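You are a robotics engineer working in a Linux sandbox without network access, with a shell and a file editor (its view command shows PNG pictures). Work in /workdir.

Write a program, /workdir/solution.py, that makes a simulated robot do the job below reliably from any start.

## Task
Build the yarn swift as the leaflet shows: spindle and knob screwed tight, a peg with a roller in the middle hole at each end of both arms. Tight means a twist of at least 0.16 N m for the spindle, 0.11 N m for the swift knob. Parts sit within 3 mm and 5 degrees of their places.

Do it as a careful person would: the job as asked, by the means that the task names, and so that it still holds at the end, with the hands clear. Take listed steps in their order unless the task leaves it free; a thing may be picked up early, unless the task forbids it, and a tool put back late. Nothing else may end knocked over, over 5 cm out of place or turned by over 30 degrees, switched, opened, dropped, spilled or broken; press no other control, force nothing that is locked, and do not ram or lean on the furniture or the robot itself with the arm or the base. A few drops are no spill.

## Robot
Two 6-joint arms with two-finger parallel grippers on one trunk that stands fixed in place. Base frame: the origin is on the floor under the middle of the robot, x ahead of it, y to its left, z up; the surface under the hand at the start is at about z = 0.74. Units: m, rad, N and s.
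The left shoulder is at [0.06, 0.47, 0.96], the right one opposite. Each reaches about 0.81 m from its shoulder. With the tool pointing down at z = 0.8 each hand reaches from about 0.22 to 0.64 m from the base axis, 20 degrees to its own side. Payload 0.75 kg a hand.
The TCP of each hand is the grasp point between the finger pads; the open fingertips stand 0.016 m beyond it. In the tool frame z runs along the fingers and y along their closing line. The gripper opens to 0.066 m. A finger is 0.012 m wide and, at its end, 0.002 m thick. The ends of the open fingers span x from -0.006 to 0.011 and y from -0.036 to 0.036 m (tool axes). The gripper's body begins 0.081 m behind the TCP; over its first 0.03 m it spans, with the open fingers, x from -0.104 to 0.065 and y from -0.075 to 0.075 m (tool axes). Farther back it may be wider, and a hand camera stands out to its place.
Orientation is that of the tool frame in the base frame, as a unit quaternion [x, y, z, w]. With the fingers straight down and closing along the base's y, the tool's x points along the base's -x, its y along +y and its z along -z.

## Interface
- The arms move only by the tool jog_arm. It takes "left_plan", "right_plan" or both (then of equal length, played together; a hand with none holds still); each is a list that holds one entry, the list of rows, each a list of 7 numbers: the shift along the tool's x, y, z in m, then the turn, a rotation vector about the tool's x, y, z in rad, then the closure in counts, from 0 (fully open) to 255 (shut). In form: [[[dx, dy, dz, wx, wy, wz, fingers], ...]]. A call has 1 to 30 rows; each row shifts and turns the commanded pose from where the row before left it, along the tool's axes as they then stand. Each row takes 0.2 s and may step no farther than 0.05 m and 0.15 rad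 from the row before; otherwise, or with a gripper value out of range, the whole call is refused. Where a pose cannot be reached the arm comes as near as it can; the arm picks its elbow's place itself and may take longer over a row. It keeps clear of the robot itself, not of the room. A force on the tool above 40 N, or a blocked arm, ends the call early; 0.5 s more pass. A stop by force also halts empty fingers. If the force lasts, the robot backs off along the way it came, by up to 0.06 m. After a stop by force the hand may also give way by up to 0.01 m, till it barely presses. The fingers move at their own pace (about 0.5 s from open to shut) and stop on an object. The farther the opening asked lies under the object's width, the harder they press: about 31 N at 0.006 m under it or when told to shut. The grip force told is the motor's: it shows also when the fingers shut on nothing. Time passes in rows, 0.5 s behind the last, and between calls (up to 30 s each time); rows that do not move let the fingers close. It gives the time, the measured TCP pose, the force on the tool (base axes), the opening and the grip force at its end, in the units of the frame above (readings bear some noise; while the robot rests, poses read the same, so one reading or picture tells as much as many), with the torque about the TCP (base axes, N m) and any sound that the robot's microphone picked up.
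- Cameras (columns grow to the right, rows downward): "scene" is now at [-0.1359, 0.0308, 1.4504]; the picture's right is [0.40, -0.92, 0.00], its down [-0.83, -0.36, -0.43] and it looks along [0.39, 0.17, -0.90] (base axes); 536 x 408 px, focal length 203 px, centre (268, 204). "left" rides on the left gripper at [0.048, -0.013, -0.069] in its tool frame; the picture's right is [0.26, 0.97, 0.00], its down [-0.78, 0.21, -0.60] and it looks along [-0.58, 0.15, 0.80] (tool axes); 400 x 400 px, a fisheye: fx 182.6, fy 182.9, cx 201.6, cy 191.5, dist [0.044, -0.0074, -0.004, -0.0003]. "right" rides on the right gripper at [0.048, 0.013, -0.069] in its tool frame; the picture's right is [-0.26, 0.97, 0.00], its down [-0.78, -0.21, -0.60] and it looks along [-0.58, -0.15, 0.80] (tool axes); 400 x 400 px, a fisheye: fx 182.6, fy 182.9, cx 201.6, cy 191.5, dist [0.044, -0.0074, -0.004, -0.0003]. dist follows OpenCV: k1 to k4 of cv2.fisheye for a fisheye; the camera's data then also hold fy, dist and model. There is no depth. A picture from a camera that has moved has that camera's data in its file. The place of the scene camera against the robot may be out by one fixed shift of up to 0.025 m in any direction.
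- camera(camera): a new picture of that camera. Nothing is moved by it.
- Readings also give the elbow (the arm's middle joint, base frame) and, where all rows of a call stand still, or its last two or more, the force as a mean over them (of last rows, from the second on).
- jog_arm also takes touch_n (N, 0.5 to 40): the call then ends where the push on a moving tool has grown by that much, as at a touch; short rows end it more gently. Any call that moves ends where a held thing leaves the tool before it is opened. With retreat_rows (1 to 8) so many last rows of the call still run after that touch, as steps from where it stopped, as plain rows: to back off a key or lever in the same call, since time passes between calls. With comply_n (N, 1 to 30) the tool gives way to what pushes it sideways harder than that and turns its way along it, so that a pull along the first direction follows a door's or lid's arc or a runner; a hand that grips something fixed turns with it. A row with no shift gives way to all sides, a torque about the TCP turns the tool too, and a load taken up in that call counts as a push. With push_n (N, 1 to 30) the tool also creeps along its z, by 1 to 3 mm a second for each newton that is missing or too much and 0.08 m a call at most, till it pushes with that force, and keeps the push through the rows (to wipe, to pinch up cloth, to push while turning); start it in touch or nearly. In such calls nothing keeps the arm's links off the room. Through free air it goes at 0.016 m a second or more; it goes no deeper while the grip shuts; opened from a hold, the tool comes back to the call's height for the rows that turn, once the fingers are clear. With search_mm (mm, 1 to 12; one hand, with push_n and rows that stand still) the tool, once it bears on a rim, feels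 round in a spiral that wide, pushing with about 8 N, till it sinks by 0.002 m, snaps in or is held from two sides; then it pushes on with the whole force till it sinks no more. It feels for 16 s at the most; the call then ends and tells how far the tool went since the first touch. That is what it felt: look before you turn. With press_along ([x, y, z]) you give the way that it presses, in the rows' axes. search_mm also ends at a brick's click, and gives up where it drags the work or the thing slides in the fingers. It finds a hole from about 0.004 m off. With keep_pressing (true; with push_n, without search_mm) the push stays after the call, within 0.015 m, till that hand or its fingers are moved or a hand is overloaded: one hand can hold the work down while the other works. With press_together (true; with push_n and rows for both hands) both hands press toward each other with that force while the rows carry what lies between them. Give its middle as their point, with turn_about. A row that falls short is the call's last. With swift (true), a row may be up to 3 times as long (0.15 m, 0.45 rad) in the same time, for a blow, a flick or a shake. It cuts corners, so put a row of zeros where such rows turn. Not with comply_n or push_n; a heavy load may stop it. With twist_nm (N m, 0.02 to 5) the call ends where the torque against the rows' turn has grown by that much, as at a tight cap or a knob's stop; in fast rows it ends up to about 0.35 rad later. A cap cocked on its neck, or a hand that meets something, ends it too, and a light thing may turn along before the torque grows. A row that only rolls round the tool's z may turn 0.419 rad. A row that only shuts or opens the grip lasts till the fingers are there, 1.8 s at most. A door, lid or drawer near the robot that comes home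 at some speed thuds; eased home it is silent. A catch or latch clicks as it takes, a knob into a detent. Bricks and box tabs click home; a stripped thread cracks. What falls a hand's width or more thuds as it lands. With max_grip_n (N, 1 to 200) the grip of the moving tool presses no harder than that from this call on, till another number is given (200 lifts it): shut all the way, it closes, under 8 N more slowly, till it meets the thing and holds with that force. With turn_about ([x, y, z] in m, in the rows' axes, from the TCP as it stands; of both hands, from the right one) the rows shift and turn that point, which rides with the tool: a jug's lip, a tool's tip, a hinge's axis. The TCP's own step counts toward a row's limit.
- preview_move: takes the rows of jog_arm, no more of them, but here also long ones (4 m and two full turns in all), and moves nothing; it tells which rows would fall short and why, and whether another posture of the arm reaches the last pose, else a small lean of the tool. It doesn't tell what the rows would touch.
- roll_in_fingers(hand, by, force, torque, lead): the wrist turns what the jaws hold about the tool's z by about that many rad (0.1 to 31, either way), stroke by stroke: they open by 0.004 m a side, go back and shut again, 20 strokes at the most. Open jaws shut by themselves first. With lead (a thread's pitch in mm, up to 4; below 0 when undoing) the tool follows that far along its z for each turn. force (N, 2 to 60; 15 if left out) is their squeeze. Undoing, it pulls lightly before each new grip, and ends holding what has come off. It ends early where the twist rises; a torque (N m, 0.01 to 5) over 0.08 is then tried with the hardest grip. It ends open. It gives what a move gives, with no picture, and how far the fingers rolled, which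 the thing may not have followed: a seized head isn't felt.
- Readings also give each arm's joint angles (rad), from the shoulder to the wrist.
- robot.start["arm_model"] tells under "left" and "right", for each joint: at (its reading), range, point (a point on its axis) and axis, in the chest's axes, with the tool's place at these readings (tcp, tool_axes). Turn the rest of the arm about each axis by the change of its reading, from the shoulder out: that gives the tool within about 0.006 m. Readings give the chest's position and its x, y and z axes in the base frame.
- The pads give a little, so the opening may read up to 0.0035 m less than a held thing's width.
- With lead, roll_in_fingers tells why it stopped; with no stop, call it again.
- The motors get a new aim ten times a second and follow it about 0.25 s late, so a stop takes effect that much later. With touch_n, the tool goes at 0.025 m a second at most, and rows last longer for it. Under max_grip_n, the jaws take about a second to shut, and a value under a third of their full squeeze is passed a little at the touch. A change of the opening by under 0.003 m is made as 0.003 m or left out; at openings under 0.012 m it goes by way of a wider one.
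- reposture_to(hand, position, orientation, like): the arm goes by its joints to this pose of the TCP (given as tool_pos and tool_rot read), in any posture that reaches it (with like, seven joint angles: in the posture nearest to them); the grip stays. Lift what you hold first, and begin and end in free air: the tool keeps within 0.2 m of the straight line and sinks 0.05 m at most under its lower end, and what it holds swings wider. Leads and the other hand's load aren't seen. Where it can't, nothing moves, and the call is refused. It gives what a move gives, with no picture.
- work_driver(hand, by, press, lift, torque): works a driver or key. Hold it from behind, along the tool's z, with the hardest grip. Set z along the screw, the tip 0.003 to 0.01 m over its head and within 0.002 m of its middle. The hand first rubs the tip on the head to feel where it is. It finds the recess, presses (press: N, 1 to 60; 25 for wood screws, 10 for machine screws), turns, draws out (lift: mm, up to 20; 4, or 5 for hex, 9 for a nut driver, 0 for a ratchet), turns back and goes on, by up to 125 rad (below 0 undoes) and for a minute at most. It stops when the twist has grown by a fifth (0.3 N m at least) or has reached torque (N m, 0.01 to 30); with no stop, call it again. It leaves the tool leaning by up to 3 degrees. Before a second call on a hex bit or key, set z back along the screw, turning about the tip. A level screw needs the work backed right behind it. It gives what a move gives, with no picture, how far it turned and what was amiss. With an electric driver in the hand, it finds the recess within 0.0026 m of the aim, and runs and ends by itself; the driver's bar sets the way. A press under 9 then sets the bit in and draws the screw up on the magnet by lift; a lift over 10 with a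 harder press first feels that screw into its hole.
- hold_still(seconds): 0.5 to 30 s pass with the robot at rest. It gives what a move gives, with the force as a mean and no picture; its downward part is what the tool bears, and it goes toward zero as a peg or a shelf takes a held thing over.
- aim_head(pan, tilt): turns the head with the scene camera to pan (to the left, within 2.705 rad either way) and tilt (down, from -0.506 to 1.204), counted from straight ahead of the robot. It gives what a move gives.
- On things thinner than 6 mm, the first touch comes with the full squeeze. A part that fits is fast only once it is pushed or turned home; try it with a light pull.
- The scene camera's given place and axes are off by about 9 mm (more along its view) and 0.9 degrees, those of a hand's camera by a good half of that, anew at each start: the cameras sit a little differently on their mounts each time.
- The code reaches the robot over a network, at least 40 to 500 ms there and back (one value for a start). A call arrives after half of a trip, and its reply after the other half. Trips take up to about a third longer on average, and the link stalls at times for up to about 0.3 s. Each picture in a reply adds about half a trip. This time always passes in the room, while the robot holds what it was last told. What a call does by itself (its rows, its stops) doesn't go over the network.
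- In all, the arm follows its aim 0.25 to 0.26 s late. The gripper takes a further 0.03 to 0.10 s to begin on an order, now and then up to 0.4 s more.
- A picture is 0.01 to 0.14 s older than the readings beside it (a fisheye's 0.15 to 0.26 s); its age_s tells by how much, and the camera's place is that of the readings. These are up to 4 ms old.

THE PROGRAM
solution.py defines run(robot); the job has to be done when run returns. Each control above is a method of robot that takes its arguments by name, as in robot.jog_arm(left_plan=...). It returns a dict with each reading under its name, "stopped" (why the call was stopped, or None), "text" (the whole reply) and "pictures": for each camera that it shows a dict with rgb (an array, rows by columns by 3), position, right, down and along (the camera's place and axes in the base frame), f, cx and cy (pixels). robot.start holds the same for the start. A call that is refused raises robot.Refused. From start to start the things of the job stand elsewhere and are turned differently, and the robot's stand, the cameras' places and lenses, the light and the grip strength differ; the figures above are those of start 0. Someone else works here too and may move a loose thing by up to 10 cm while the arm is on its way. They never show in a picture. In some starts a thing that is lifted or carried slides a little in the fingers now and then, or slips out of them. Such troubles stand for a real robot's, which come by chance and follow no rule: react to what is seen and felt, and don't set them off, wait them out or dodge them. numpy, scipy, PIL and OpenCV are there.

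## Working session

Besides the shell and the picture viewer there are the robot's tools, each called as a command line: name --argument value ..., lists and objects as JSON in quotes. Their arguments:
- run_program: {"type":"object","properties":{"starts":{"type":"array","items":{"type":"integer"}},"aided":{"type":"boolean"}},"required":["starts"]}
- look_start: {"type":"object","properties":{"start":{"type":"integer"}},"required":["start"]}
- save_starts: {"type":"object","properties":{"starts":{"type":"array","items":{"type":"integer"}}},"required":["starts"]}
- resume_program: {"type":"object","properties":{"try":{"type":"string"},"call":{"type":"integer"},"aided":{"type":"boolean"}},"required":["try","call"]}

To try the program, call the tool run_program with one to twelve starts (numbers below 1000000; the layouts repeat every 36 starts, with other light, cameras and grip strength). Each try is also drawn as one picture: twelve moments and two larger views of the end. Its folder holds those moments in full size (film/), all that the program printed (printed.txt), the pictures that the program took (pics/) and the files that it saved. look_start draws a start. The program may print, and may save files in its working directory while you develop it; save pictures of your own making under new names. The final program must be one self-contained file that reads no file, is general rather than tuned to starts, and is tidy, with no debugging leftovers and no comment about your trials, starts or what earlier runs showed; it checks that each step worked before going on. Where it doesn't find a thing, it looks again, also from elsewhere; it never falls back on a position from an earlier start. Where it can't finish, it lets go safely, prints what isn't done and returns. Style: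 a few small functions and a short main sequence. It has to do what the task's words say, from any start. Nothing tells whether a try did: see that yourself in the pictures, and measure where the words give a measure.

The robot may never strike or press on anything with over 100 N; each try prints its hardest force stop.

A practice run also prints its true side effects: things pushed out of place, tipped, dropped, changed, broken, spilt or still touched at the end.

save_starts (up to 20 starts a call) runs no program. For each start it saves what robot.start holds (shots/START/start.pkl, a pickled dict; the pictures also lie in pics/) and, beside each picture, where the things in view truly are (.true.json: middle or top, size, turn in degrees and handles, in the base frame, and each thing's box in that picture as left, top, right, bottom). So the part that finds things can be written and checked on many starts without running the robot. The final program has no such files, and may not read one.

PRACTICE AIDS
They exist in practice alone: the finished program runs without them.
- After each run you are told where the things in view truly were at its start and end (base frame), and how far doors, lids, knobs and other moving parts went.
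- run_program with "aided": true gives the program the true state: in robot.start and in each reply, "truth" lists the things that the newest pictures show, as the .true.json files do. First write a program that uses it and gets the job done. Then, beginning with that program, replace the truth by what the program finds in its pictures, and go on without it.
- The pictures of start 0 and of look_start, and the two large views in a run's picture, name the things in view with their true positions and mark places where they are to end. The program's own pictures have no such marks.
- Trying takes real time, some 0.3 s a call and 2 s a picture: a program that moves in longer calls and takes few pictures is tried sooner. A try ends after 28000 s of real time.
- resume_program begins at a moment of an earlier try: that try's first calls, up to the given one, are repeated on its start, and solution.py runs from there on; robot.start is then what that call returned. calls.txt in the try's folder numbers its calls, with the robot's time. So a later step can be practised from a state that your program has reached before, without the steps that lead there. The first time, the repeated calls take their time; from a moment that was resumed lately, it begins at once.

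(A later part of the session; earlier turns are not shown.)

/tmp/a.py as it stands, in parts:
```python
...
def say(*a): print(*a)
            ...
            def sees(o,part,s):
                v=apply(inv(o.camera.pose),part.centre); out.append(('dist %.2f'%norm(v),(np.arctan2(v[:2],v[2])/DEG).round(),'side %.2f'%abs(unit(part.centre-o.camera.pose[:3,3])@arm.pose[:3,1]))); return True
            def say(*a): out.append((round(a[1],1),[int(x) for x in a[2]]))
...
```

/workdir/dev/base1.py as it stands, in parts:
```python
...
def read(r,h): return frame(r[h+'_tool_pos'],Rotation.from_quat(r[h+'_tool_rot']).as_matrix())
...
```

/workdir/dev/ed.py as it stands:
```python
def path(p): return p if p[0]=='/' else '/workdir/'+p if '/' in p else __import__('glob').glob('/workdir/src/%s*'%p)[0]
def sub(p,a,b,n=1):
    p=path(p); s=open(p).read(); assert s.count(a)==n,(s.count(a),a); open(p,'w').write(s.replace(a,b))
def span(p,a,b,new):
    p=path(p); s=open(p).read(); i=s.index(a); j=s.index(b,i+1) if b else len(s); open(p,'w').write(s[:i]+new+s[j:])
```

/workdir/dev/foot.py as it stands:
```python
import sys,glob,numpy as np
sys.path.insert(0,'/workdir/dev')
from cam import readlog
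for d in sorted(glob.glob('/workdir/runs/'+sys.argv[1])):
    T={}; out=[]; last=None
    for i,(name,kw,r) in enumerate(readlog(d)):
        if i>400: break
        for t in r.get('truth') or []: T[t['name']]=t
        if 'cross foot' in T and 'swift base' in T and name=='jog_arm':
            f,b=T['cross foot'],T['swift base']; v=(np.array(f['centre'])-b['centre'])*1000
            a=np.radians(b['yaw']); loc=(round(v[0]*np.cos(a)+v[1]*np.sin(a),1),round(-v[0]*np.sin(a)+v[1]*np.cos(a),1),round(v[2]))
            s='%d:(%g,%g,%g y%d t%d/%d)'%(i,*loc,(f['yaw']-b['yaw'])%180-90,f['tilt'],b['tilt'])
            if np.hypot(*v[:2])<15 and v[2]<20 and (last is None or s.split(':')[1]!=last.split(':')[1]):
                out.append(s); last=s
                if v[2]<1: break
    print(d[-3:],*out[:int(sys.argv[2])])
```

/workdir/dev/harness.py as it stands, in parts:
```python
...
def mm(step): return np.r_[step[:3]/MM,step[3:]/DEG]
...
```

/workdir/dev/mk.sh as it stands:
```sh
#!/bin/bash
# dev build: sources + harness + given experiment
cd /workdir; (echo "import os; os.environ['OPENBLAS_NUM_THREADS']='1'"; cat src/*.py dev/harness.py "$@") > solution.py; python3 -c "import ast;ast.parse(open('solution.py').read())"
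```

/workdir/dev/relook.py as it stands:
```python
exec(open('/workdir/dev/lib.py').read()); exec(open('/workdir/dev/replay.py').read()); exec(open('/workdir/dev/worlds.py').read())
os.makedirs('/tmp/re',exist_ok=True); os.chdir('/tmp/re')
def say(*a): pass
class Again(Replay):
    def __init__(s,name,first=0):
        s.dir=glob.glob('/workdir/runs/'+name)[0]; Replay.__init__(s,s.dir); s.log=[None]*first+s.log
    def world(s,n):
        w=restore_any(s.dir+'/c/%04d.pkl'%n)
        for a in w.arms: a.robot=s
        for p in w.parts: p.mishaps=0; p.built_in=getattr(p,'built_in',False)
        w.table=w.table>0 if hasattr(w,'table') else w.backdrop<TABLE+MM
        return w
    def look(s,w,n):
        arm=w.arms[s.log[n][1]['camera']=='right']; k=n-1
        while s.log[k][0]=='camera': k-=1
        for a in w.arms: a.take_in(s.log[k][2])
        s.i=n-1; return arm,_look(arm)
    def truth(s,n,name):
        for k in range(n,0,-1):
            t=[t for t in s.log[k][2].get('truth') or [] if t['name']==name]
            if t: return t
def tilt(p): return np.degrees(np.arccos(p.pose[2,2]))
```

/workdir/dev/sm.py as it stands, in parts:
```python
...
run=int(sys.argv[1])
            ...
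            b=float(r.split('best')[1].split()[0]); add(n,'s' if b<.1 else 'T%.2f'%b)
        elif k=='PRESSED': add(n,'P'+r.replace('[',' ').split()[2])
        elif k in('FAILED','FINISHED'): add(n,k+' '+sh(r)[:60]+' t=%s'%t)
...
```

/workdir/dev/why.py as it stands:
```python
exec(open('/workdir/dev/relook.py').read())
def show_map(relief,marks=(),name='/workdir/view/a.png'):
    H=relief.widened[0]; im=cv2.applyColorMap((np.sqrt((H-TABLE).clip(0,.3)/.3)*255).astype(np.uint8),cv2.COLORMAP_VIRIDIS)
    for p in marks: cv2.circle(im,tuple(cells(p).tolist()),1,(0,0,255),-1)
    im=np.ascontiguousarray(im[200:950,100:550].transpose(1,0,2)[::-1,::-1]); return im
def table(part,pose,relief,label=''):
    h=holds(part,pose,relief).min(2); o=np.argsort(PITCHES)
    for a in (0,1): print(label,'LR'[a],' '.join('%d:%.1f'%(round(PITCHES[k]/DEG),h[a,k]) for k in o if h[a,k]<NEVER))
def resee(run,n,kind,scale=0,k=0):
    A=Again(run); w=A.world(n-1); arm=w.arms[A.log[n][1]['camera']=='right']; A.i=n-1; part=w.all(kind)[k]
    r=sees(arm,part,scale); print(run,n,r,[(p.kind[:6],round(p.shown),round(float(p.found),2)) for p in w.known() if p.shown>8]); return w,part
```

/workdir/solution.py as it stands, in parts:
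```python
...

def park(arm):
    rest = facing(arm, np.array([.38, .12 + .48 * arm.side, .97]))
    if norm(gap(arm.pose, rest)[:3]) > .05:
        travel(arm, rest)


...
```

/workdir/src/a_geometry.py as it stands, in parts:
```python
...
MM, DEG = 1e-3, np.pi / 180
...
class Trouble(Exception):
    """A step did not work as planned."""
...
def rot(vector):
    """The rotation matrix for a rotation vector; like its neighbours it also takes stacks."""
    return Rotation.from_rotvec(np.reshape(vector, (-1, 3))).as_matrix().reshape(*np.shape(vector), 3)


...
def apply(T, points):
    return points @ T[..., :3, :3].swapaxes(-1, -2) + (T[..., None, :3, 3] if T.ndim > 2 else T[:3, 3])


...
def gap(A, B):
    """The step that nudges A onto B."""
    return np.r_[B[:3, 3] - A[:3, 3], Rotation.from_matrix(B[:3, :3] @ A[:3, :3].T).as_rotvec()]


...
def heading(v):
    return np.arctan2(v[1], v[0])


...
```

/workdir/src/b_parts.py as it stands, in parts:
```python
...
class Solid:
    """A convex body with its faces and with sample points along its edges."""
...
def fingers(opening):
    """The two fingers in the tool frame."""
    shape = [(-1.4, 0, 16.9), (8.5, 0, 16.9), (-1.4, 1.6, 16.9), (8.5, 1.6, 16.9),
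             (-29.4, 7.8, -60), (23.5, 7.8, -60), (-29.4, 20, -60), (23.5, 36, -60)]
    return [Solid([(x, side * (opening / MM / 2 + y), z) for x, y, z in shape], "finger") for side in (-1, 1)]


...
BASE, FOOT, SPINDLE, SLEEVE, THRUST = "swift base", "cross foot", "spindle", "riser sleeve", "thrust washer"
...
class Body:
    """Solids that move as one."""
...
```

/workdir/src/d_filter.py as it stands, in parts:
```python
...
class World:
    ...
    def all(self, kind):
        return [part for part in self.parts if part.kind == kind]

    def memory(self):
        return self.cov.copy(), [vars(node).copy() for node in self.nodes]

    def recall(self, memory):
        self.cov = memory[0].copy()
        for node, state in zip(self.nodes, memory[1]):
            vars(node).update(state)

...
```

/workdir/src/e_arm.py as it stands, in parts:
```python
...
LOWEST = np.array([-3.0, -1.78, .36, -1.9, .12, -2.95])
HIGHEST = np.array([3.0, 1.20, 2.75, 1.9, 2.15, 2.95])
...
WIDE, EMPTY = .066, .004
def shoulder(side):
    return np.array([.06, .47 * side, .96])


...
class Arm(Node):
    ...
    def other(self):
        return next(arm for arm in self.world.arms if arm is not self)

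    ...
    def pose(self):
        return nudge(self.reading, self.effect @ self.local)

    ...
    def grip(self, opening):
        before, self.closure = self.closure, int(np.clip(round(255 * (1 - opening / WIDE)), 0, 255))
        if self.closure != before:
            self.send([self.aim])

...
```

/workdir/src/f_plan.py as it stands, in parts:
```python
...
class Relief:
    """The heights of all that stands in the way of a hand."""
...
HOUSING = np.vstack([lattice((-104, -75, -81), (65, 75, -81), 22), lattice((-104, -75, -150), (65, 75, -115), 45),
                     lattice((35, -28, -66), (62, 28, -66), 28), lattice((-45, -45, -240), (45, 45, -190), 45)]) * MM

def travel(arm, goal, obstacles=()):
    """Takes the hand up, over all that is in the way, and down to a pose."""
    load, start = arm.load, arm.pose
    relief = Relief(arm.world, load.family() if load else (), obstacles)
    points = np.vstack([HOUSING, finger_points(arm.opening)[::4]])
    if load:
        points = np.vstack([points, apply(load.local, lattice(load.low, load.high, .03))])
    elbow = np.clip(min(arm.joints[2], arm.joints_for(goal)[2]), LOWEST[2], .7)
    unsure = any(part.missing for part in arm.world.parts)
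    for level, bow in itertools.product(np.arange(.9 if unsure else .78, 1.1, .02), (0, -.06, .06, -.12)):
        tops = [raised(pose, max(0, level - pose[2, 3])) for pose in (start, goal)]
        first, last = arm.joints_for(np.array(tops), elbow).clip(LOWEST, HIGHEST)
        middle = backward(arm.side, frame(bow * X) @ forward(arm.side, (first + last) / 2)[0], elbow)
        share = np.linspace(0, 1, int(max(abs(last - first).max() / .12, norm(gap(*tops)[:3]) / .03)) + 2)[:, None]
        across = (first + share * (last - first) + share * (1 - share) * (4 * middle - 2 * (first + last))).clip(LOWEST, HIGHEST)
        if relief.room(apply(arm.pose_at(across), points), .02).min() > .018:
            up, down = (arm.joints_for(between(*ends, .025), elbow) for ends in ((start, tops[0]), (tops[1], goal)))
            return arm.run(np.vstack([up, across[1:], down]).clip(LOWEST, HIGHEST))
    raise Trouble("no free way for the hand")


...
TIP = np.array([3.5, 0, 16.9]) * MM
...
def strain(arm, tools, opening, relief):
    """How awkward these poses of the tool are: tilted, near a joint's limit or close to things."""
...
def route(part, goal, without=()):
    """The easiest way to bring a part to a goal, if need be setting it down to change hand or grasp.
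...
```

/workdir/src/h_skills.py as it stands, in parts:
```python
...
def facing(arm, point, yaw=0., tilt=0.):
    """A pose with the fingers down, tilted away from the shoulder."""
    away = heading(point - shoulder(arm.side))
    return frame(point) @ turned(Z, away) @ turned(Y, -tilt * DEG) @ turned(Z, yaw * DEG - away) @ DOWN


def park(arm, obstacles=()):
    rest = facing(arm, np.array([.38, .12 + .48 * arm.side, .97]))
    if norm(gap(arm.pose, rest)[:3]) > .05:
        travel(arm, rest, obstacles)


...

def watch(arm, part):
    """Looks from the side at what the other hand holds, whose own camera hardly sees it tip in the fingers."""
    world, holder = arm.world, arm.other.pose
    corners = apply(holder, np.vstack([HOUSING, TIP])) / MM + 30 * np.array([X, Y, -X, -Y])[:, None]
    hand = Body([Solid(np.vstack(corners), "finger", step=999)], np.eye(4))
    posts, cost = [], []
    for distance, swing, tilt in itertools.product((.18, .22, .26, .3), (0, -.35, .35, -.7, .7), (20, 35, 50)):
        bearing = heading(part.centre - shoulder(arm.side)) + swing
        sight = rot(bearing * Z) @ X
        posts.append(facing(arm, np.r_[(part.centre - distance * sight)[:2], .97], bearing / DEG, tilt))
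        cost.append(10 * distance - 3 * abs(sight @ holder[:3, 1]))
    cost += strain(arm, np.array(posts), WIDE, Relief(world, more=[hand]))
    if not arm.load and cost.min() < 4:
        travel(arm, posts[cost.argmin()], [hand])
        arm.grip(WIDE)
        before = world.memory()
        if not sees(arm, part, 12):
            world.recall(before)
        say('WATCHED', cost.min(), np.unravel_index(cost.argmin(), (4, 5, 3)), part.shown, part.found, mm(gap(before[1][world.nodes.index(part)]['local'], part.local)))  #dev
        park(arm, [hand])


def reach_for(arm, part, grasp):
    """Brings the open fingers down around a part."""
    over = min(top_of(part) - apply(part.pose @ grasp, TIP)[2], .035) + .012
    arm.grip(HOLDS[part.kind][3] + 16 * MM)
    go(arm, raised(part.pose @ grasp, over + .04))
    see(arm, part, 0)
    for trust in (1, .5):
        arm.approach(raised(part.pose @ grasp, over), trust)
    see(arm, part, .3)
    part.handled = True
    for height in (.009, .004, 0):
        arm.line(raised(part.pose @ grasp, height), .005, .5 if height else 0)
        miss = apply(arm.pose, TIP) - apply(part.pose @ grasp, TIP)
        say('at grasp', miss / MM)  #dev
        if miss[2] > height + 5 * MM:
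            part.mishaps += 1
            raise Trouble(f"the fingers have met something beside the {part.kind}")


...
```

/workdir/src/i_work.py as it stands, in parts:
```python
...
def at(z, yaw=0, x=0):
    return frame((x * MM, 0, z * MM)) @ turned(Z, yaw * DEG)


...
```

```bash
cd /workdir && cat > /tmp/e.py <<'EOF'
exec(open('/workdir/dev/ed.py').read())
sub('f_','''def travel(arm, goal, obstacles=()):
    """Takes the hand up, over all that is in the way, and down to a pose."""''','''def way_to(arm, goal, obstacles=()):
    """Joint angles that take the hand up, over all that is in the way, and down to a pose; none if it is blocked."""''')
sub('f_','''            return arm.run(np.vstack([up, across[1:], down]).clip(LOWEST, HIGHEST))
    raise Trouble("no free way for the hand")
''','''            return np.vstack([up, across[1:], down]).clip(LOWEST, HIGHEST)
    return []


def travel(arm, goal):
    if not len(way := way_to(arm, goal)):
        raise Trouble("no free way for the hand")
    arm.run(way)
''')
sub('h_','def park(arm, obstacles=()):','def park(arm):')
sub('h_','travel(arm, rest, obstacles)','travel(arm, rest)')
span('h_','def watch(','def reach_for','''def watch(arm, part):
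    """Looks from the side at what the other hand holds, whose own camera hardly sees it tip in the fingers."""
    world, holder = arm.world, arm.other.pose
    corners = apply(holder, np.vstack([HOUSING, TIP])) / MM + 30 * np.array([X, Y, -X, -Y])[:, None]
    hand = Body([Solid(np.vstack(corners), "finger", step=999)], np.eye(4))
    posts, cost = [], []
    for distance, swing, tilt in itertools.product((.18, .21, .24, .28), (0, -.35, .35, -.7, .7), (20, 35, 50)):
        sight = rot((heading(part.centre - shoulder(arm.side)) + swing) * Z) @ X
        posts.append(facing(arm, part.centre - distance * sight + .11 * Z, heading(sight) / DEG, tilt))
        cost.append(10 * distance - 3 * abs(sight @ holder[:3, 1]))
    cost = np.array(cost) + strain(arm, np.array(posts), WIDE, Relief(world, more=[hand]))
    for best in np.argsort(cost)[:8]:
        if cost[best] < 4 and not arm.load and len(way := way_to(arm, posts[best], [hand])):
            arm.grip(WIDE)
            arm.run(way)
            before = world.memory()
            if not sees(arm, part, 12):
                world.recall(before)
            say('WATCHED', cost[best], [int(x) for x in np.unravel_index(best, (4, 5, 3))], part.shown, part.found, mm(gap(before[1][world.nodes.index(part)]['local'], part.local)))  #dev
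            return arm.run(way[::-1])


''')
EOF
python3 /tmp/e.py; python3 /tmp/a.py | sed 's/np.float64//; s/array//' | awk 'NR%3==0 || !/dist/'; sed -i "s/        elif k=='PRESSED'/        elif k=='WATCHED': v=r.split(']')[1].replace('[',' ').split(); add(n,'W%.0f\/%.1f\/%s'%(float(v[0]),float(v[1]),v[6]))\n        elif k=='PRESSED'/" dev/sm.py; bash dev/mk.sh
```

```text
132 1048 den peg right ('dist 0.33', ([-3.,  6.]), 'side 0.87') ((-0.6), [1, 2, 0]) 0.057 0.057
132 1288  roller right ('dist 0.33', ([-7.,  3.]), 'side 0.88') ((-0.6), [1, 0, 0]) 0.063 0.063
132 1438  roller right ('dist 0.33', ([-3.,  6.]), 'side 0.82') ((-0.5), [1, 2, 0]) 0.057 0.057
139 816 den peg left ('dist 0.33', ([8., 3.]), 'side 0.87') ((-0.6), [1, 0, 0]) 0.063 0.063
139 1013  roller left ('dist 0.30', ([-2., -5.]), 'side 0.87') ((-0.4), [0, 1, 1]) 0.052 0.052
139 1173  roller left ('dist 0.30', ([-2., -5.]), 'side 0.87') ((-0.4), [0, 1, 1]) 0.05 0.05
141 881 den peg right ('dist 0.33', ([-3.,  7.]), 'side 0.87') ((-0.6), [1, 2, 0]) 0.066 0.066
130 939 den peg left ('dist 0.32', ([4., 7.]), 'side 0.87') ((-0.6), [1, 1, 0]) 0.062 0.062
130 1105  roller right ('dist 0.32', ([-3.,  8.]), 'side 0.87') ((-0.6), [1, 2, 0]) 0.057 0.057
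130 1262  roller left ('dist 0.35', ([ 5., 10.]), 'side 0.87') ((-0.3), [2, 1, 0]) 0.063 0.063
```

run_program --starts '[135,136,137,138,141,142,143,121]' --aided true

```text
start 135: the program ran to its end; ended at 2325 s after 1217 calls; force stops 0; side effects: none; picture: runs/038_start135/film.png
truly, at the start (base frame, m): swift base middle [0.47, 0.175, 0.75], turned 81.0 degrees; cross foot middle [0.269, 0.114, 0.75], turned -82.0 degrees; riser sleeve middle [0.432, -0.232, 0.75], turned 150.0 degrees; thrust washer middle [0.251, -0.07, 0.744], turned -94.0 degrees; pale arm middle [0.402, 0.371, 0.75], turned -168.0 degrees; red arm middle [0.44, 0.526, 0.75], turned 22.0 degrees; top washer middle [0.405, -0.059, 0.744], turned -71.0 degrees; wooden peg middle [0.611, -0.112, 0.786], turned -73.0 degrees; yarn roller middle [0.524, -0.107, 0.765], turned -81.0 degrees; wooden peg middle [0.624, -0.155, 0.786], turned -73.0 degrees; yarn roller middle [0.393, -0.128, 0.765], turned -74.0 degrees; wooden peg middle [0.638, -0.198, 0.786], turned -73.0 degrees; yarn roller middle [0.337, -0.224, 0.765], turned -78.0 degrees; wooden peg middle [0.651, -0.241, 0.786], turned -73.0 degrees; yarn roller middle [0.441, -0.301, 0.765], turned -80.0 degrees; spindle middle [0.597, -0.069, 0.796], turned -73.0 degrees
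truly, at the end (base frame, m): swift base middle [0.417, 0.137, 0.75], turned 46.0 degrees; cross foot middle [0.417, 0.137, 0.75], turned -44.0 degrees; pale arm middle [0.418, 0.137, 0.814], turned 44.0 degrees; red arm middle [0.418, 0.137, 0.814], turned -47.0 degrees; wooden peg middle [0.311, 0.033, 0.851], turned -43.0 degrees; yarn roller middle [0.311, 0.033, 0.849], turned -64.0 degrees; yarn roller middle [0.315, 0.245, 0.849], turned -152.0 degrees; yarn roller middle [0.524, 0.241, 0.849], turned 126.0 degrees; wooden peg middle [0.315, 0.245, 0.851], turned -123.0 degrees; yarn roller middle [0.521, 0.028, 0.849], turned 38.0 degrees; swift knob middle [0.417, 0.137, 0.844], turned 72.0 degrees; peg block middle [0.622, -0.157, 0.751], turned -73.0 degrees; succulent middle [0.751, 0.676, 0.792], turned -74.0 degrees

start 136: the program ran to its end; ended at 2302 s after 1352 calls; force stops 0; side effects: none; picture: runs/038_start136/film.png
truly, at the start (base frame, m): swift base middle [0.351, 0.261, 0.75], turned -80.0 degrees; cross foot middle [0.493, 0.245, 0.75], turned -76.0 degrees; riser sleeve middle [0.307, -0.225, 0.75], turned -89.0 degrees; thrust washer middle [0.241, 0.128, 0.744], turned 44.0 degrees; pale arm middle [0.453, 0.571, 0.75], turned 1.0 degrees; red arm middle [0.477, 0.685, 0.75], turned -20.0 degrees; top washer middle [0.316, -0.162, 0.744], turned 112.0 degrees; wooden peg middle [0.516, -0.028, 0.786], turned -93.0 degrees; yarn roller middle [0.33, 0.052, 0.765], turned -104.0 degrees; wooden peg middle [0.514, -0.073, 0.786], turned -93.0 degrees; yarn roller middle [0.431, 0.085, 0.765], turned -107.0 degrees; wooden peg middle [0.511, -0.118, 0.786], turned -93.0 degrees; yarn roller middle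 [0.338, -0.067, 0.765], turned -72.0 degrees; wooden peg middle [0.509, -0.163, 0.786], turned -93.0 degrees; yarn roller middle [0.411, -0.198, 0.765], turned -116.0 degrees; spindle middle [0.399, -0.003, 0.751], turned 155.0 degrees
truly, at the end (base frame, m): swift base middle [0.381, 0.165, 0.75], turned -111.0 degrees; cross foot middle [0.381, 0.165, 0.75], turned 159.0 degrees; pale arm middle [0.381, 0.165, 0.814], turned -113.0 degrees; red arm middle [0.381, 0.165, 0.814], turned -24.0 degrees; wooden peg middle [0.322, 0.027, 0.851], turned -81.0 degrees; yarn roller middle [0.245, 0.227, 0.849], turned 154.0 degrees; wooden peg middle [0.518, 0.103, 0.851], turned 6.0 degrees; yarn roller middle [0.518, 0.102, 0.849], turned -107.0 degrees; yarn roller middle [0.322, 0.026, 0.849], turned -68.0 degrees; yarn roller middle [0.441, 0.303, 0.849], turned 86.0 degrees; swift knob middle [0.381, 0.165, 0.844], turned -65.0 degrees; peg block middle [0.51, -0.078, 0.751], turned -94.0 degrees

start 137: the program ran to its end; ended at 2097 s after 1255 calls; force stops 0; side effects: none; picture: runs/038_start137/film.png
truly, at the start (base frame, m): swift base middle [0.474, 0.329, 0.75], turned 140.0 degrees; cross foot middle [0.482, 0.511, 0.75], turned 170.0 degrees; riser sleeve middle [0.236, 0.179, 0.75], turned -173.0 degrees; thrust washer middle [0.278, 0.327, 0.744], turned -80.0 degrees; pale arm middle [0.464, 0.624, 0.75], turned -1.0 degrees; red arm middle [0.469, 0.75, 0.75], turned -15.0 degrees; top washer middle [0.436, -0.028, 0.744], turned -158.0 degrees; wooden peg middle [0.6, 0.083, 0.786], turned -83.0 degrees; yarn roller middle [0.35, 0.142, 0.765], turned -66.0 degrees; wooden peg middle [0.606, 0.039, 0.786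], turned -83.0 degrees; yarn roller middle [0.242, 0.073, 0.765], turned -127.0 degrees; wooden peg middle [0.611, -0.006, 0.786], turned -83.0 degrees; yarn roller middle [0.431, 0.078, 0.765], turned -120.0 degrees; wooden peg middle [0.616, -0.051, 0.786], turned -83.0 degrees; yarn roller middle [0.349, -0.051, 0.765], turned -72.0 degrees; spindle middle [0.51, 0.086, 0.751], turned 130.0 degrees
truly, at the end (base frame, m): swift base middle [0.387, 0.193, 0.75], turned 69.0 degrees; cross foot middle [0.387, 0.193, 0.75], turned 159.0 degrees; thrust washer middle [0.388, 0.194, 0.8], turned -107.0 degrees; pale arm middle [0.387, 0.194, 0.814], turned -113.0 degrees; red arm middle [0.387, 0.194, 0.814], turned -23.0 degrees; top washer middle [0.387, 0.194, 0.828], turned 165.0 degrees; wooden peg middle [0.329, 0.055, 0.851], turned -114.0 degrees; yarn roller middle [0.25, 0.252, 0.849], turned -165.0 degrees; wooden peg middle [0.526, 0.135, 0.851], turned -112.0 degrees; yarn roller middle [0.526, 0.135, 0.849], turned -1.0 degrees; yarn roller middle [0.33, 0.055, 0.849], turned -126.0 degrees; yarn roller middle [0.445, 0.333, 0.849], turned 97.0 degrees; spindle middle [0.387, 0.193, 0.794], turned 137.0 degrees; swift knob middle [0.387, 0.193, 0.844], turned -43.0 degrees

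start 138: the program did not end by itself; ended at 321 s after 166 calls; force stops 0; side effects: none; picture: runs/038_start138/film.png
truly, at the start (base frame, m): swift base middle [0.455, 0.369, 0.75], turned -145.0 degrees; cross foot middle [0.408, 0.51, 0.75], turned 2.0 degrees; riser sleeve middle [0.271, -0.136, 0.75], turned -62.0 degrees; thrust washer middle [0.428, 0.218, 0.744], turned -23.0 degrees; pale arm middle [0.452, 0.605, 0.75], turned 0.0 degrees; red arm middle [0.45, 0.719, 0.75], turned 161.0 degrees; top washer middle [0.451, -0.226, 0.744], turned 36.0 degrees; wooden peg middle [0.461, 0.069, 0.786], turned -93.0 degrees; yarn roller middle [0.221, 0.071, 0.765], turned -123.0 degrees; wooden peg middle [0.459, 0.025, 0.786], turned -93.0 degrees; yarn roller middle [0.325, 0.079, 0.765], turned -124.0 degrees; wooden peg middle [0.457, -0.02, 0.786], turned -93.0 degrees; yarn roller middle [0.384, 0.014, 0.765], turned -80.0 degrees; wooden peg middle [0.455, -0.065, 0.786], turned -93.0 degrees; yarn roller middle [0.314, -0.053, 0.765], turned -179.0 degrees; spindle middle [0.514, 0.038, 0.751], turned -169.0 degrees
truly, at the end (base frame, m): swift base middle [0.407, 0.311, 0.75], turned -123.0 degrees; cross foot middle [0.407, 0.311, 0.75], turned -33.0 degrees; riser sleeve middle [0.271, -0.136, 0.75], turned -62.0 degrees; thrust washer middle [0.394, 0.43, 0.744], turned -7.0 degrees; pale arm middle [0.452, 0.605, 0.75], turned 0.0 degrees; red arm middle [0.45, 0.719, 0.75], turned 161.0 degrees; top washer middle [0.451, -0.226, 0.744], turned 36.0 degrees; wooden peg middle [0.461, 0.069, 0.786], turned -93.0 degrees; yarn roller middle [0.221, 0.071, 0.765], turned -123.0 degrees; wooden peg middle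 [0.459, 0.025, 0.786], turned -93.0 degrees; yarn roller middle [0.325, 0.079, 0.765], turned -124.0 degrees; wooden peg middle [0.457, -0.02, 0.786], turned -93.0 degrees; yarn roller middle [0.384, 0.014, 0.765], turned -80.0 degrees; wooden peg middle [0.455, -0.065, 0.786], turned -93.0 degrees; yarn roller middle [0.314, -0.053, 0.765], turned -179.0 degrees; spindle middle [0.514, 0.038, 0.751], turned -169.0 degrees

start 141: the program ran to its end; ended at 2737 s after 1297 calls; force stops 0; side effects: none; picture: runs/038_start141/film.png
truly, at the start (base frame, m): swift base middle [0.585, 0.337, 0.75], turned -37.0 degrees; cross foot middle [0.406, 0.474, 0.75], turned 81.0 degrees; riser sleeve middle [0.483, -0.009, 0.75], turned -67.0 degrees; thrust washer middle [0.341, 0.242, 0.744], turned -84.0 degrees; pale arm middle [0.599, 0.647, 0.75], turned -2.0 degrees; red arm middle [0.574, 0.808, 0.75], turned 176.0 degrees; top washer middle [0.317, -0.124, 0.744], turned 151.0 degrees; wooden peg middle [0.574, 0.018, 0.786], turned -91.0 degrees; yarn roller middle [0.392, 0.162, 0.765], turned -24.0 degrees; wooden peg middle [0.573, -0.027, 0.786], turned -91.0 degrees; yarn roller middle [0.551, 0.131, 0.765], turned -77.0 degrees; wooden peg middle [0.571, -0.072, 0.786], turned -91.0 degrees; yarn roller middle [0.39, -0.092, 0.765], turned -87.0 degrees; wooden peg middle [0.57, -0.117, 0.786], turned -91.0 degrees; yarn roller middle [0.353, 0.014, 0.765], turned -133.0 degrees; spindle middle [0.642, 0.174, 0.751], turned 108.0 degrees
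truly, at the end (base frame, m): swift base middle [0.395, 0.159, 0.75], turned -140.0 degrees; cross foot middle [0.395, 0.159, 0.75], turned -49.0 degrees; pale arm middle [0.395, 0.16, 0.814], turned -140.0 degrees; red arm middle [0.395, 0.16, 0.814], turned -52.0 degrees; yarn roller middle [0.511, 0.255, 0.849], turned 137.0 degrees; yarn roller middle [0.279, 0.064, 0.849], turned -130.0 degrees; wooden peg middle [0.511, 0.255, 0.851], turned 148.0 degrees; yarn roller middle [0.302, 0.276, 0.849], turned 174.0 degrees; wooden peg middle [0.302, 0.276, 0.851], turned -143.0 degrees; yarn roller middle [0.488, 0.041, 0.849], turned -103.0 degrees; swift knob middle [0.395, 0.159, 0.844], turned 81.0 degrees; peg block middle [0.571, -0.029, 0.751], turned -91.0 degrees

start 142: the program ran to its end; ended at 648 s after 296 calls; force stops 0; side effects: swift foot is still touched; picture: runs/038_start142/film.png
truly, at the start (base frame, m): swift base middle [0.498, 0.135, 0.75], turned -55.0 degrees; cross foot middle [0.593, 0.346, 0.75], turned -4.0 degrees; riser sleeve middle [0.319, 0.006, 0.75], turned -78.0 degrees; thrust washer middle [0.43, -0.086, 0.744], turned -33.0 degrees; pale arm middle [0.519, 0.407, 0.75], turned -2.0 degrees; red arm middle [0.504, 0.477, 0.75], turned -1.0 degrees; top washer middle [0.289, -0.092, 0.744], turned 101.0 degrees; wooden peg middle [0.621, -0.156, 0.786], turned -119.0 degrees; yarn roller middle [0.357, -0.122, 0.765], turned -75.0 degrees; wooden peg middle [0.599, -0.195, 0.786], turned -119.0 degrees; yarn roller middle [0.431, -0.226, 0.765], turned -68.0 degrees; wooden peg middle [0.577, -0.235, 0.786], turned -119.0 degrees; yarn roller middle [0.477, -0.327, 0.765], turned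 -107.0 degrees; wooden peg middle [0.556, -0.274, 0.786], turned -119.0 degrees; yarn roller middle [0.359, -0.323, 0.765], turned -102.0 degrees; spindle middle [0.731, -0.181, 0.751], turned -123.0 degrees
truly, at the end (base frame, m): swift base middle [0.404, 0.145, 0.75], turned -112.0 degrees; cross foot middle [0.405, 0.144, 0.873], turned -21.0 degrees; riser sleeve middle [0.319, 0.006, 0.75], turned -78.0 degrees; thrust washer middle [0.43, -0.086, 0.744], turned -33.0 degrees; pale arm middle [0.519, 0.407, 0.75], turned -2.0 degrees; red arm middle [0.504, 0.477, 0.75], turned -1.0 degrees; top washer middle [0.289, -0.092, 0.744], turned 101.0 degrees; wooden peg middle [0.621, -0.156, 0.786], turned -119.0 degrees; yarn roller middle [0.357, -0.122, 0.765], turned -75.0 degrees; wooden peg middle [0.599, -0.195, 0.786], turned -119.0 degrees; yarn roller middle [0.431, -0.226, 0.765], turned -68.0 degrees; wooden peg middle [0.577, -0.235, 0.786], turned -119.0 degrees; yarn roller middle [0.477, -0.327, 0.765], turned -107.0 degrees; wooden peg middle [0.556, -0.274, 0.786], turned -119.0 degrees; yarn roller middle [0.359, -0.323, 0.765], turned -102.0 degrees; spindle middle [0.731, -0.181, 0.751], turned -123.0 degrees
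FAILED too much trouble

start 143: the program ran to its end; ended at 2655 s after 1249 calls; force stops 0; side effects: none; picture: runs/038_start143/film.png
truly, at the start (base frame, m): swift base middle [0.456, 0.244, 0.75], turned 162.0 degrees; cross foot middle [0.557, 0.437, 0.75], turned -46.0 degrees; riser sleeve middle [0.447, 0.157, 0.75], turned -67.0 degrees; thrust washer middle [0.458, -0.11, 0.744], turned 41.0 degrees; pale arm middle [0.533, 0.583, 0.75], turned -4.0 degrees; red arm middle [0.557, 0.701, 0.75], turned 16.0 degrees; top washer middle [0.332, 0.164, 0.744], turned 105.0 degrees; yarn roller middle [0.431, 0.083, 0.765], turned -94.0 degrees; wooden peg middle [0.601, 0.056, 0.786], turned -118.0 degrees; yarn roller middle [0.36, 0.005, 0.765], turned -128.0 degrees; wooden peg middle [0.579, 0.017, 0.786], turned -118.0 degrees; yarn roller middle [0.346, -0.066, 0.765], turned -106.0 degrees; wooden peg middle [0.558, -0.023, 0.786], turned -118.0 degrees; yarn roller middle [0.397, -0.192, 0.765], turned -75.0 degrees; spindle middle [0.643, 0.135, 0.796], turned -118.0 degrees; swift knob middle [0.374, -0.309, 0.75], turned 163.0 degrees
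truly, at the end (base frame, m): swift base middle [0.411, 0.213, 0.75], turned 61.0 degrees; cross foot middle [0.411, 0.213, 0.75], turned -28.0 degrees; riser sleeve middle [0.412, 0.213, 0.786], turned -57.0 degrees; thrust washer middle [0.412, 0.213, 0.8], turned 78.0 degrees; pale arm middle [0.411, 0.213, 0.814], turned -117.0 degrees; red arm middle [0.411, 0.213, 0.814], turned -28.0 degrees; top washer middle [0.411, 0.213, 0.828], turned -107.0 degrees; wooden peg middle [0.343, 0.079, 0.851], turned -124.0 degrees; yarn roller middle [0.343, 0.079, 0.849], turned -17.0 degrees; wooden peg middle [0.543, 0.142, 0.851], turned -100.0 degrees; yarn roller middle [0.544, 0.142, 0.849], turned -65.0 degrees; yarn roller middle [0.48, 0.346, 0.849], turned 75.0 degrees; yarn roller middle [0.279, 0.284, 0.849], turned 175.0 degrees; spindle middle [0.411, 0.213, 0.794], turned -75.0 degrees; swift knob middle [0.411, 0.213, 0.844], turned 160.0 degrees

start 121: the program ran to its end; ended at 2077 s after 1054 calls; force stops 0; side effects: swift peg3 is still touched; picture: runs/038_start121/film.png
truly, at the start (base frame, m): swift base middle [0.457, 0.21, 0.75], turned 86.0 degrees; cross foot middle [0.535, 0.4, 0.75], turned -180.0 degrees; riser sleeve middle [0.598, 0.064, 0.75], turned 45.0 degrees; thrust washer middle [0.3, 0.208, 0.744], turned -179.0 degrees; pale arm middle [0.467, 0.476, 0.75], turned -170.0 degrees; red arm middle [0.402, 0.607, 0.75], turned 5.0 degrees; top washer middle [0.334, -0.176, 0.744], turned 15.0 degrees; wooden peg middle [0.534, -0.058, 0.786], turned -90.0 degrees; yarn roller middle [0.432, -0.004, 0.765], turned -97.0 degrees; wooden peg middle [0.534, -0.103, 0.786], turned -90.0 degrees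; yarn roller middle [0.426, -0.1, 0.765], turned -91.0 degrees; wooden peg middle [0.533, -0.148, 0.786], turned -90.0 degrees; yarn roller middle [0.463, -0.237, 0.765], turned -87.0 degrees; wooden peg middle [0.533, -0.193, 0.786], turned -90.0 degrees; yarn roller middle [0.599, -0.261, 0.765], turned -171.0 degrees; spindle middle [0.661, -0.073, 0.751], turned -25.0 degrees
truly, at the end (base frame, m): swift base middle [0.394, 0.121, 0.75], turned 77.0 degrees; cross foot middle [0.394, 0.121, 0.75], turned 167.0 degrees; pale arm middle [0.394, 0.121, 0.814], turned 168.0 degrees; red arm middle [0.394, 0.121, 0.814], turned 79.0 degrees; wooden peg middle [0.541, 0.088, 0.851], turned 4.0 degrees; yarn roller middle [0.432, -0.004, 0.765], turned -97.0 degrees; wooden peg middle [0.424, 0.268, 0.851], turned 110.0 degrees; yarn roller middle [0.426, -0.1, 0.765], turned -91.0 degrees; wooden peg middle [0.248, 0.153, 0.851], turned -131.0 degrees; yarn roller middle [0.463, -0.237, 0.765], turned -87.0 degrees; wooden peg middle [0.365, -0.023, 0.984], turned -83.0 degrees; yarn roller middle [0.599, -0.261, 0.765], turned -171.0 degrees; swift knob middle [0.394, 0.121, 0.844], turned -113.0 degrees; peg block middle [0.539, -0.1, 0.751], turned -90.0 degrees; succulent middle [0.742, 0.718, 0.792], turned -72.0 degrees
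FAILED too much trouble
```

```bash
cd /workdir && W=1300 python3 dev/sm.py 38
```

```text
== 121 0:|SURVEY 45:|CROSS 100:stir2 101:stir3 108:|SPINDLE 122:shift peg 197:W14/0.8/-0.6 s*4 T0.23*2 379:|ARMS 568:|KNOB s*7 T0.27 T0.37 802:|PEGS 802:miss [roller] 823:W18/0.7/0.2 860:P0.8 899:W15/0.9/0.6 926:P0.4 956:W14/0.9/0.2 985:P0.7 1020:ns peg*2 1025:W10/0.9/0.1 1027:ns peg 1027:!peg lost 1031:ns peg 1033:W12/1.0/0.3 1035:ns peg 1035:!peg lost 1039:ns peg*2 1041:W7/0.6/0. 1043:ns peg 1043:!peg lost 1045:!peg badhold*9 1054:FAILED too much trouble t=2077
== 135 0:|SURVEY 44:miss [foot, knob, peg] 46:miss [knob, peg] 48:miss [knob] 51:|CROSS 68:ns base 107:|SPINDLE 127:W14/0.6/-0. s*4 T0.28 T0.22 T0.23 277:|ARMS 277:miss [roller] 325:shift sleeve 496:|KNOB s*7 T0.29 T0.17 742:|PEGS 760:W24/1.0/0.2 790:P0.7 820:W23/0.9/0.3 848:P0.3 878:W23/1.0/0.3 906:P1. 944:W24/1.0/-0.3 972:P0.6 973:|ROLLERS 989:W43/0.7/-0.8 1057:W48/0.8/0.4 1107:ns roller 1107:!roller lost 1108:miss [roller] 1128:W50/0.6/1.1 1188:W49/0.9/0.3 1217:FINISHED real 3609 t=2324
== 136 0:|SURVEY 45:|CROSS 69:miss [base] 150:|SPINDLE 174:miss [base] 193:ns spindle 193:W101/1.0/0. s*5 T0.23 T0.26 392:|ARMS 415:miss [knob] 618:|KNOB s*7 T0.25*2 881:|PEGS 908:W14/1.0/-0.2 933:P0.8 962:W13/1.0/0.5 988:P0.8 1026:W12/1.0/0.7 1053:P0.8 1083:W12/1.0/0. 1114:P1. 1115:|ROLLERS 1151:W42/0.7/0.1 1208:W51/0.8/0.7 1262:W40/0.8/-0.4 1314:W51/0.9/0. 1352:FINISHED real 3544 t=2302
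== 137 0:|SURVEY 45:|CROSS 108:ns base 143:stir2 144:stir3 144:retry foot 164:|SPINDLE 180:shift spindle 180:W8/0.9/-3.3 s*4 T0.23 T0.28 323:|ARMS 511:|KNOB s*7 T0.18 T0.24 792:|PEGS 808:W18/0.9/0.3 839:P0.5 865:!fingers have met something beside peg 881:W15/0.9/0. 916:P0.9 944:W25/1.0/0.8 971:P1. 1000:W26/1.0/0.4 1035:P1.1 1036:|ROLLERS 1053:W44/0.7/-0.2 1114:W49/0.8/-0.4 1169:W46/0.8/0.2 1225:W44/0.9/0. 1255:FINISHED real 3408 t=2096
== 138 0:|SURVEY 44:miss [spindle]*2 49:|CROSS 96:ns base 96:!base lost 97:miss [base] 129:stir2 130:stir3 130:retry foot 140:stir2 141:stir3 141:retry foot 147:ns foot 147:!foot lost 166:|SPINDLE
== 141 0:|SURVEY 44:miss [spindle]*8 62:|CROSS 158:stir2 159:stir3 159:retry foot 170:stir2 171:stir3 171:retry foot 188:|SPINDLE 191:ns spindle 191:!spindle lost 192:miss [spindle] 234:shift spindle 234:W8/0.8/-0.6 s*4 T0.30 T0.31 417:|ARMS 601:|KNOB s*7 T0.42 T0.23 835:|PEGS 851:W23/0.9/1.9 884:P0.7 912:W23/0.9/-0.6 940:P0.9 969:W24/1.0/0.5 999:P1.1 1028:W23/1.0/0.3 1059:P1.3 1060:|ROLLERS 1076:W49/0.8/0.2 1140:W41/0.9/-0.2 1203:shift roller 1206:W48/0.8/0.7 1259:W44/0.7/0.5 1297:FINISHED real 4018 t=2736
== 142 0:|SURVEY 44:miss [spindle]*17 80:miss [spindle, peg block] 83:|CROSS 136:stir2 137:stir3 137:retry foot 148:stir2 149:stir3 149:retry foot 160:stir2 161:stir3 161:retry foot 172:stir2 173:stir3 173:retry foot 190:stir2 191:stir3 191:retry foot 192:!foot does not go in 194:!foot badhold*2 232:stir2 233:stir3 233:retry foot 252:stir2 254:stir3 254:retry foot 264:stir2 265:stir3 265:retry foot 278:stir2 279:stir3 279:retry foot 290:stir2 291:stir3 291:retry foot 292:!foot does not go in 294:!foot badhold*2 296:FAILED too much trouble t=648
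== 143 0:|SURVEY 44:miss [red arm, knob]*11 67:miss [knob]*5 77:miss [knob, peg block] 80:miss [knob]*3 87:|CROSS 163:stir2 164:stir3 170:|SPINDLE 186:ns spindle 186:W117/1.1/0. s*4 T0.23 T0.28 357:|ARMS 575:|KNOB s*7 T0.24 T0.38 802:|PEGS 819:W18/0.9/-0.1 851:P0.1 886:W15/1.0/0.2 919:P0.9 945:W20/0.8/-1.1 978:P0.5 1006:W23/1.0/-0.5 1033:P0.6 1034:|ROLLERS 1051:W45/0.7/-0.9 1109:W47/0.7/0.4 1165:W46/0.9/0.1 1217:W50/0.8/0.4 1249:FINISHED real 3931 t=2654
```

```bash
cd /workdir && tail -5 runs/038_start138/printed.txt; tail -4 runs/038_start138/log.txt | cut -c1-200; cat > /tmp/a.py <<'EOF'
exec(open('/workdir/dev/why.py').read())
import resource; resource.setrlimit(resource.RLIMIT_AS,(2*10**9,2*10**9))
A=Again('038_start138'); w=A.world(166)
def say(*a): print(*a,resource.getrusage(0).ru_maxrss//1000,'MB',round(time.process_time()),flush=True)
sp=w.all(SPINDLE)[0]; print(sp.centre*1000,sp.pose[:3,2]*10)
route(sp,w.all(BASE)[0].pose@at(7))
EOF
timeout 300 python3 /tmp/a.py 2>&1 | tail -12; python3 dev/foot.py '038_start14[12]' 30;  python3 dev/foot.py '038_start13[78]' 14; dev/l 38 142 120 150 | cut -c1-120
```

```text
[166 320] route spindle 1000.01 stop 0 right pitch 102.0
[166 320] route spindle 1000.01 stop 0 right pitch 102.0
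[166 320] route spindle 2.263 stop 13 left pitch -102.0
[166 320] MAKE WAY peg block
[512.6  40.5 750.5] [ 0.3 -9.9 -1.3]
route spindle 1000.0003304231961 stop 0 left pitch 0.0 155 MB 2
141 154:(0.7,-0.7,19 y0 t1/0) 155:(-0.1,-1.4,10 y1 t1/0) 156:(0.6,-2.2,5 y0 t2/23) 157:(0.7,-0.7,11 y0 t5/0) 158:(-0.1,-1.4,11 y0 t5/0) 159:(-0,0,10 y0 t4/0) 166:(-0.1,-1.4,15 y0 t1/0) 167:(-0.9,-3.5,10 y0 t3/3) 168:(-0.2,-4.2,8 y0 t5/17) 169:(0.6,-2.2,11 y0 t5/0) 170:(-0.1,-2.8,9 y0 t5/11) 171:(-0.1,-1.4,10 y0 t5/4) 178:(-0.6,2.2,19 y0 t3/0) 179:(-0.5,3.6,17 y0 t8/0) 181:(-0,0,8 y0 t3/0) 182:(0.1,1.4,0 y0 t2/0)
142 133:(-4.5,0.4,13 y0 t1/0) 134:(-5.4,0.1,10 y0 t0/0) 135:(-5.7,1,11 y0 t5/1) 136:(-5.7,1.1,11 y0 t5/0) 137:(-5.4,0.2,11 y0 t5/1) 144:(-2.2,0.2,14 y0 t1/0) 145:(-3.2,-0.1,10 y0 t0/0) 146:(-2.6,1.2,10 y0 t2/2) 147:(-3.5,0.9,11 y-1 t5/1) 148:(-3.2,-0.1,11 y-1 t5/1) 156:(-1.9,-0.7,15 y0 t1/0) 157:(-1.3,0.6,10 y1 t1/1) 158:(-1.7,1.5,10 y0 t5/5) 159:(-1.3,0.6,11 y0 t5/0) 160:(-2.2,0.3,11 y0 t5/1) 161:(-1.3,0.6,11 y-2 t5/1) 168:(-3.2,-0.1,14 y1 t1/0) 169:(-2.2,0.2,10 y1 t2/2) 170:(-2.6,1.2,10 y0 t5/5) 171:(-2.2,0.2,11 y1 t5/0) 172:(-2.6,1.2,11 y0 t5/0) 173:(-2.2,0.3,11 y0 t5/0) 186:(-0,0,15 y0 t1/0) 187:(-0.7,1.9,9 y-1 t2/0) 188:(0.3,2.2,9 y-1 t4/0) 189:(-0,0,7 y-1 t3/0) 190:(-0.3,0.9,7 y-1 t3/0) 191:(-0.3,0.9,8 y0 t3/0) 228:(-2.6,1.2,18 y0 t4/0) 229:(-3.5,0.9,12 y0 t5/0)
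137 140:(3.2,0.1,13 y0 t1/0) 141:(2.2,-0.3,11 y0 t2/2) 142:(2.2,-0.3,11 y-1 t4/0) 143:(2.2,-0.3,11 y0 t5/0) 155:(1.5,1.7,19 y0 t1/0) 156:(0.9,0.4,11 y0 t1/0) 157:(0,0,2 y0 t1/0) 158:(0,0,0 y0 t1/0)
138 125:(1.4,-0.2,19 y0 t0/0) 126:(2.2,0.3,10 y0 t0/0) 127:(2.2,0.3,10 y0 t5/5) 128:(2.2,0.3,11 y0 t5/0) 129:(2.2,0.3,11 y-1 t5/0) 130:(1.7,1.1,11 y-2 t5/0) 137:(1.9,-1.1,19 y0 t1/5) 138:(2.2,0.3,15 y1 t0/21) 158:(1.4,-0.3,18 y0 t0/0) 159:(1.4,-0.3,10 y0 t0/0) 160:(0.8,0.5,9 y0 t4/2) 161:(-0.5,0.8,4 y0 t2/0) 163:(-0,0,0 y0 t0/0)
[120 268] LINE UP [0.2 -2.7 53.3] [-0.1 0.4 -0. ]
[122 271] LINE UP [0.5 -1.3 34.2] [0.1 0.1 0.1]
[124 274] LINE UP [-1.7 0.1 22.1] [0.1 0.4 0.4]
[126 277] LINE UP [0. -0.9 24.7] [-0.4 -0.3 -0.1]
[128 280] LINE UP [0.1 -1.1 25.2] [0.1 -0.3 -0. ]
[130 283] LINE UP [-1.1 -0.5 24.2] [0. 0.2 0.2]
[132 286] LINE UP [-1.2 0. 22.7] [0.5 0.4 -0. ]
[133 288] sink 0 14.804 [0.9 0.4 0. 0. -0.1 0. ] [-0.8 0.1 0.5]
[134 289] sink 0 11.339 [1. 1. 0. -0.1 -0.4 0.1] [-1.9 2.4 5.7]
[135 294] sink 1 9.068 [0.4 2.2 -0. 0.6 0.4 -0. ] [-0.1 1. 9. ]
[136 300] sink 2 8.668 [0.3 1.7 -0. 0.4 0.2 0.3] [-1.9 1.6 5.1]
[137 306] sink 3 8.123 [-0.3 1.2 -0. 0.3 0.2 0. ] [-1.2 1.1 6.5]
[137 306] RETRY cross foot
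[139 308] LINE UP [2.8 1.1 46.6] [2.1 4.7 0.6]
[141 310] LINE UP [0.4 -0.1 31.8] [-0.2 -0.3 0.1]
[143 313] LINE UP [-0.4 0.3 23.7] [0.2 0. 0.2]
[144 315] sink 0 15.22 [0.7 0.5 -0. 0.2 -0.1 0.1] [-0.8 -0.4 0. ]
[145 317] sink 0 10.572 [0.2 0.6 -0. 0. -0.1 0. ] [-2.2 1. 5.5]
[146 318] sink 0 9.502 [2.1 -0.4 -0. -0.4 -0.5 -0.1] [-3.8 3.5 8.9]
[147 324] sink 1 8.304 [-0.7 1.4 0. 0.3 0.4 -0.2] [-0.1 1.4 3.1]
[148 329] sink 2 7.617 [0.1 1.3 0. 0.3 0.3 -0.1] [-0.6 0.4 3.6]
[149 335] sink 3 6.982 [-0. 0.9 0. 0.3 0.4 -0.4] [0.1 -0.3 6.1]
[149 335] RETRY cross foot
```

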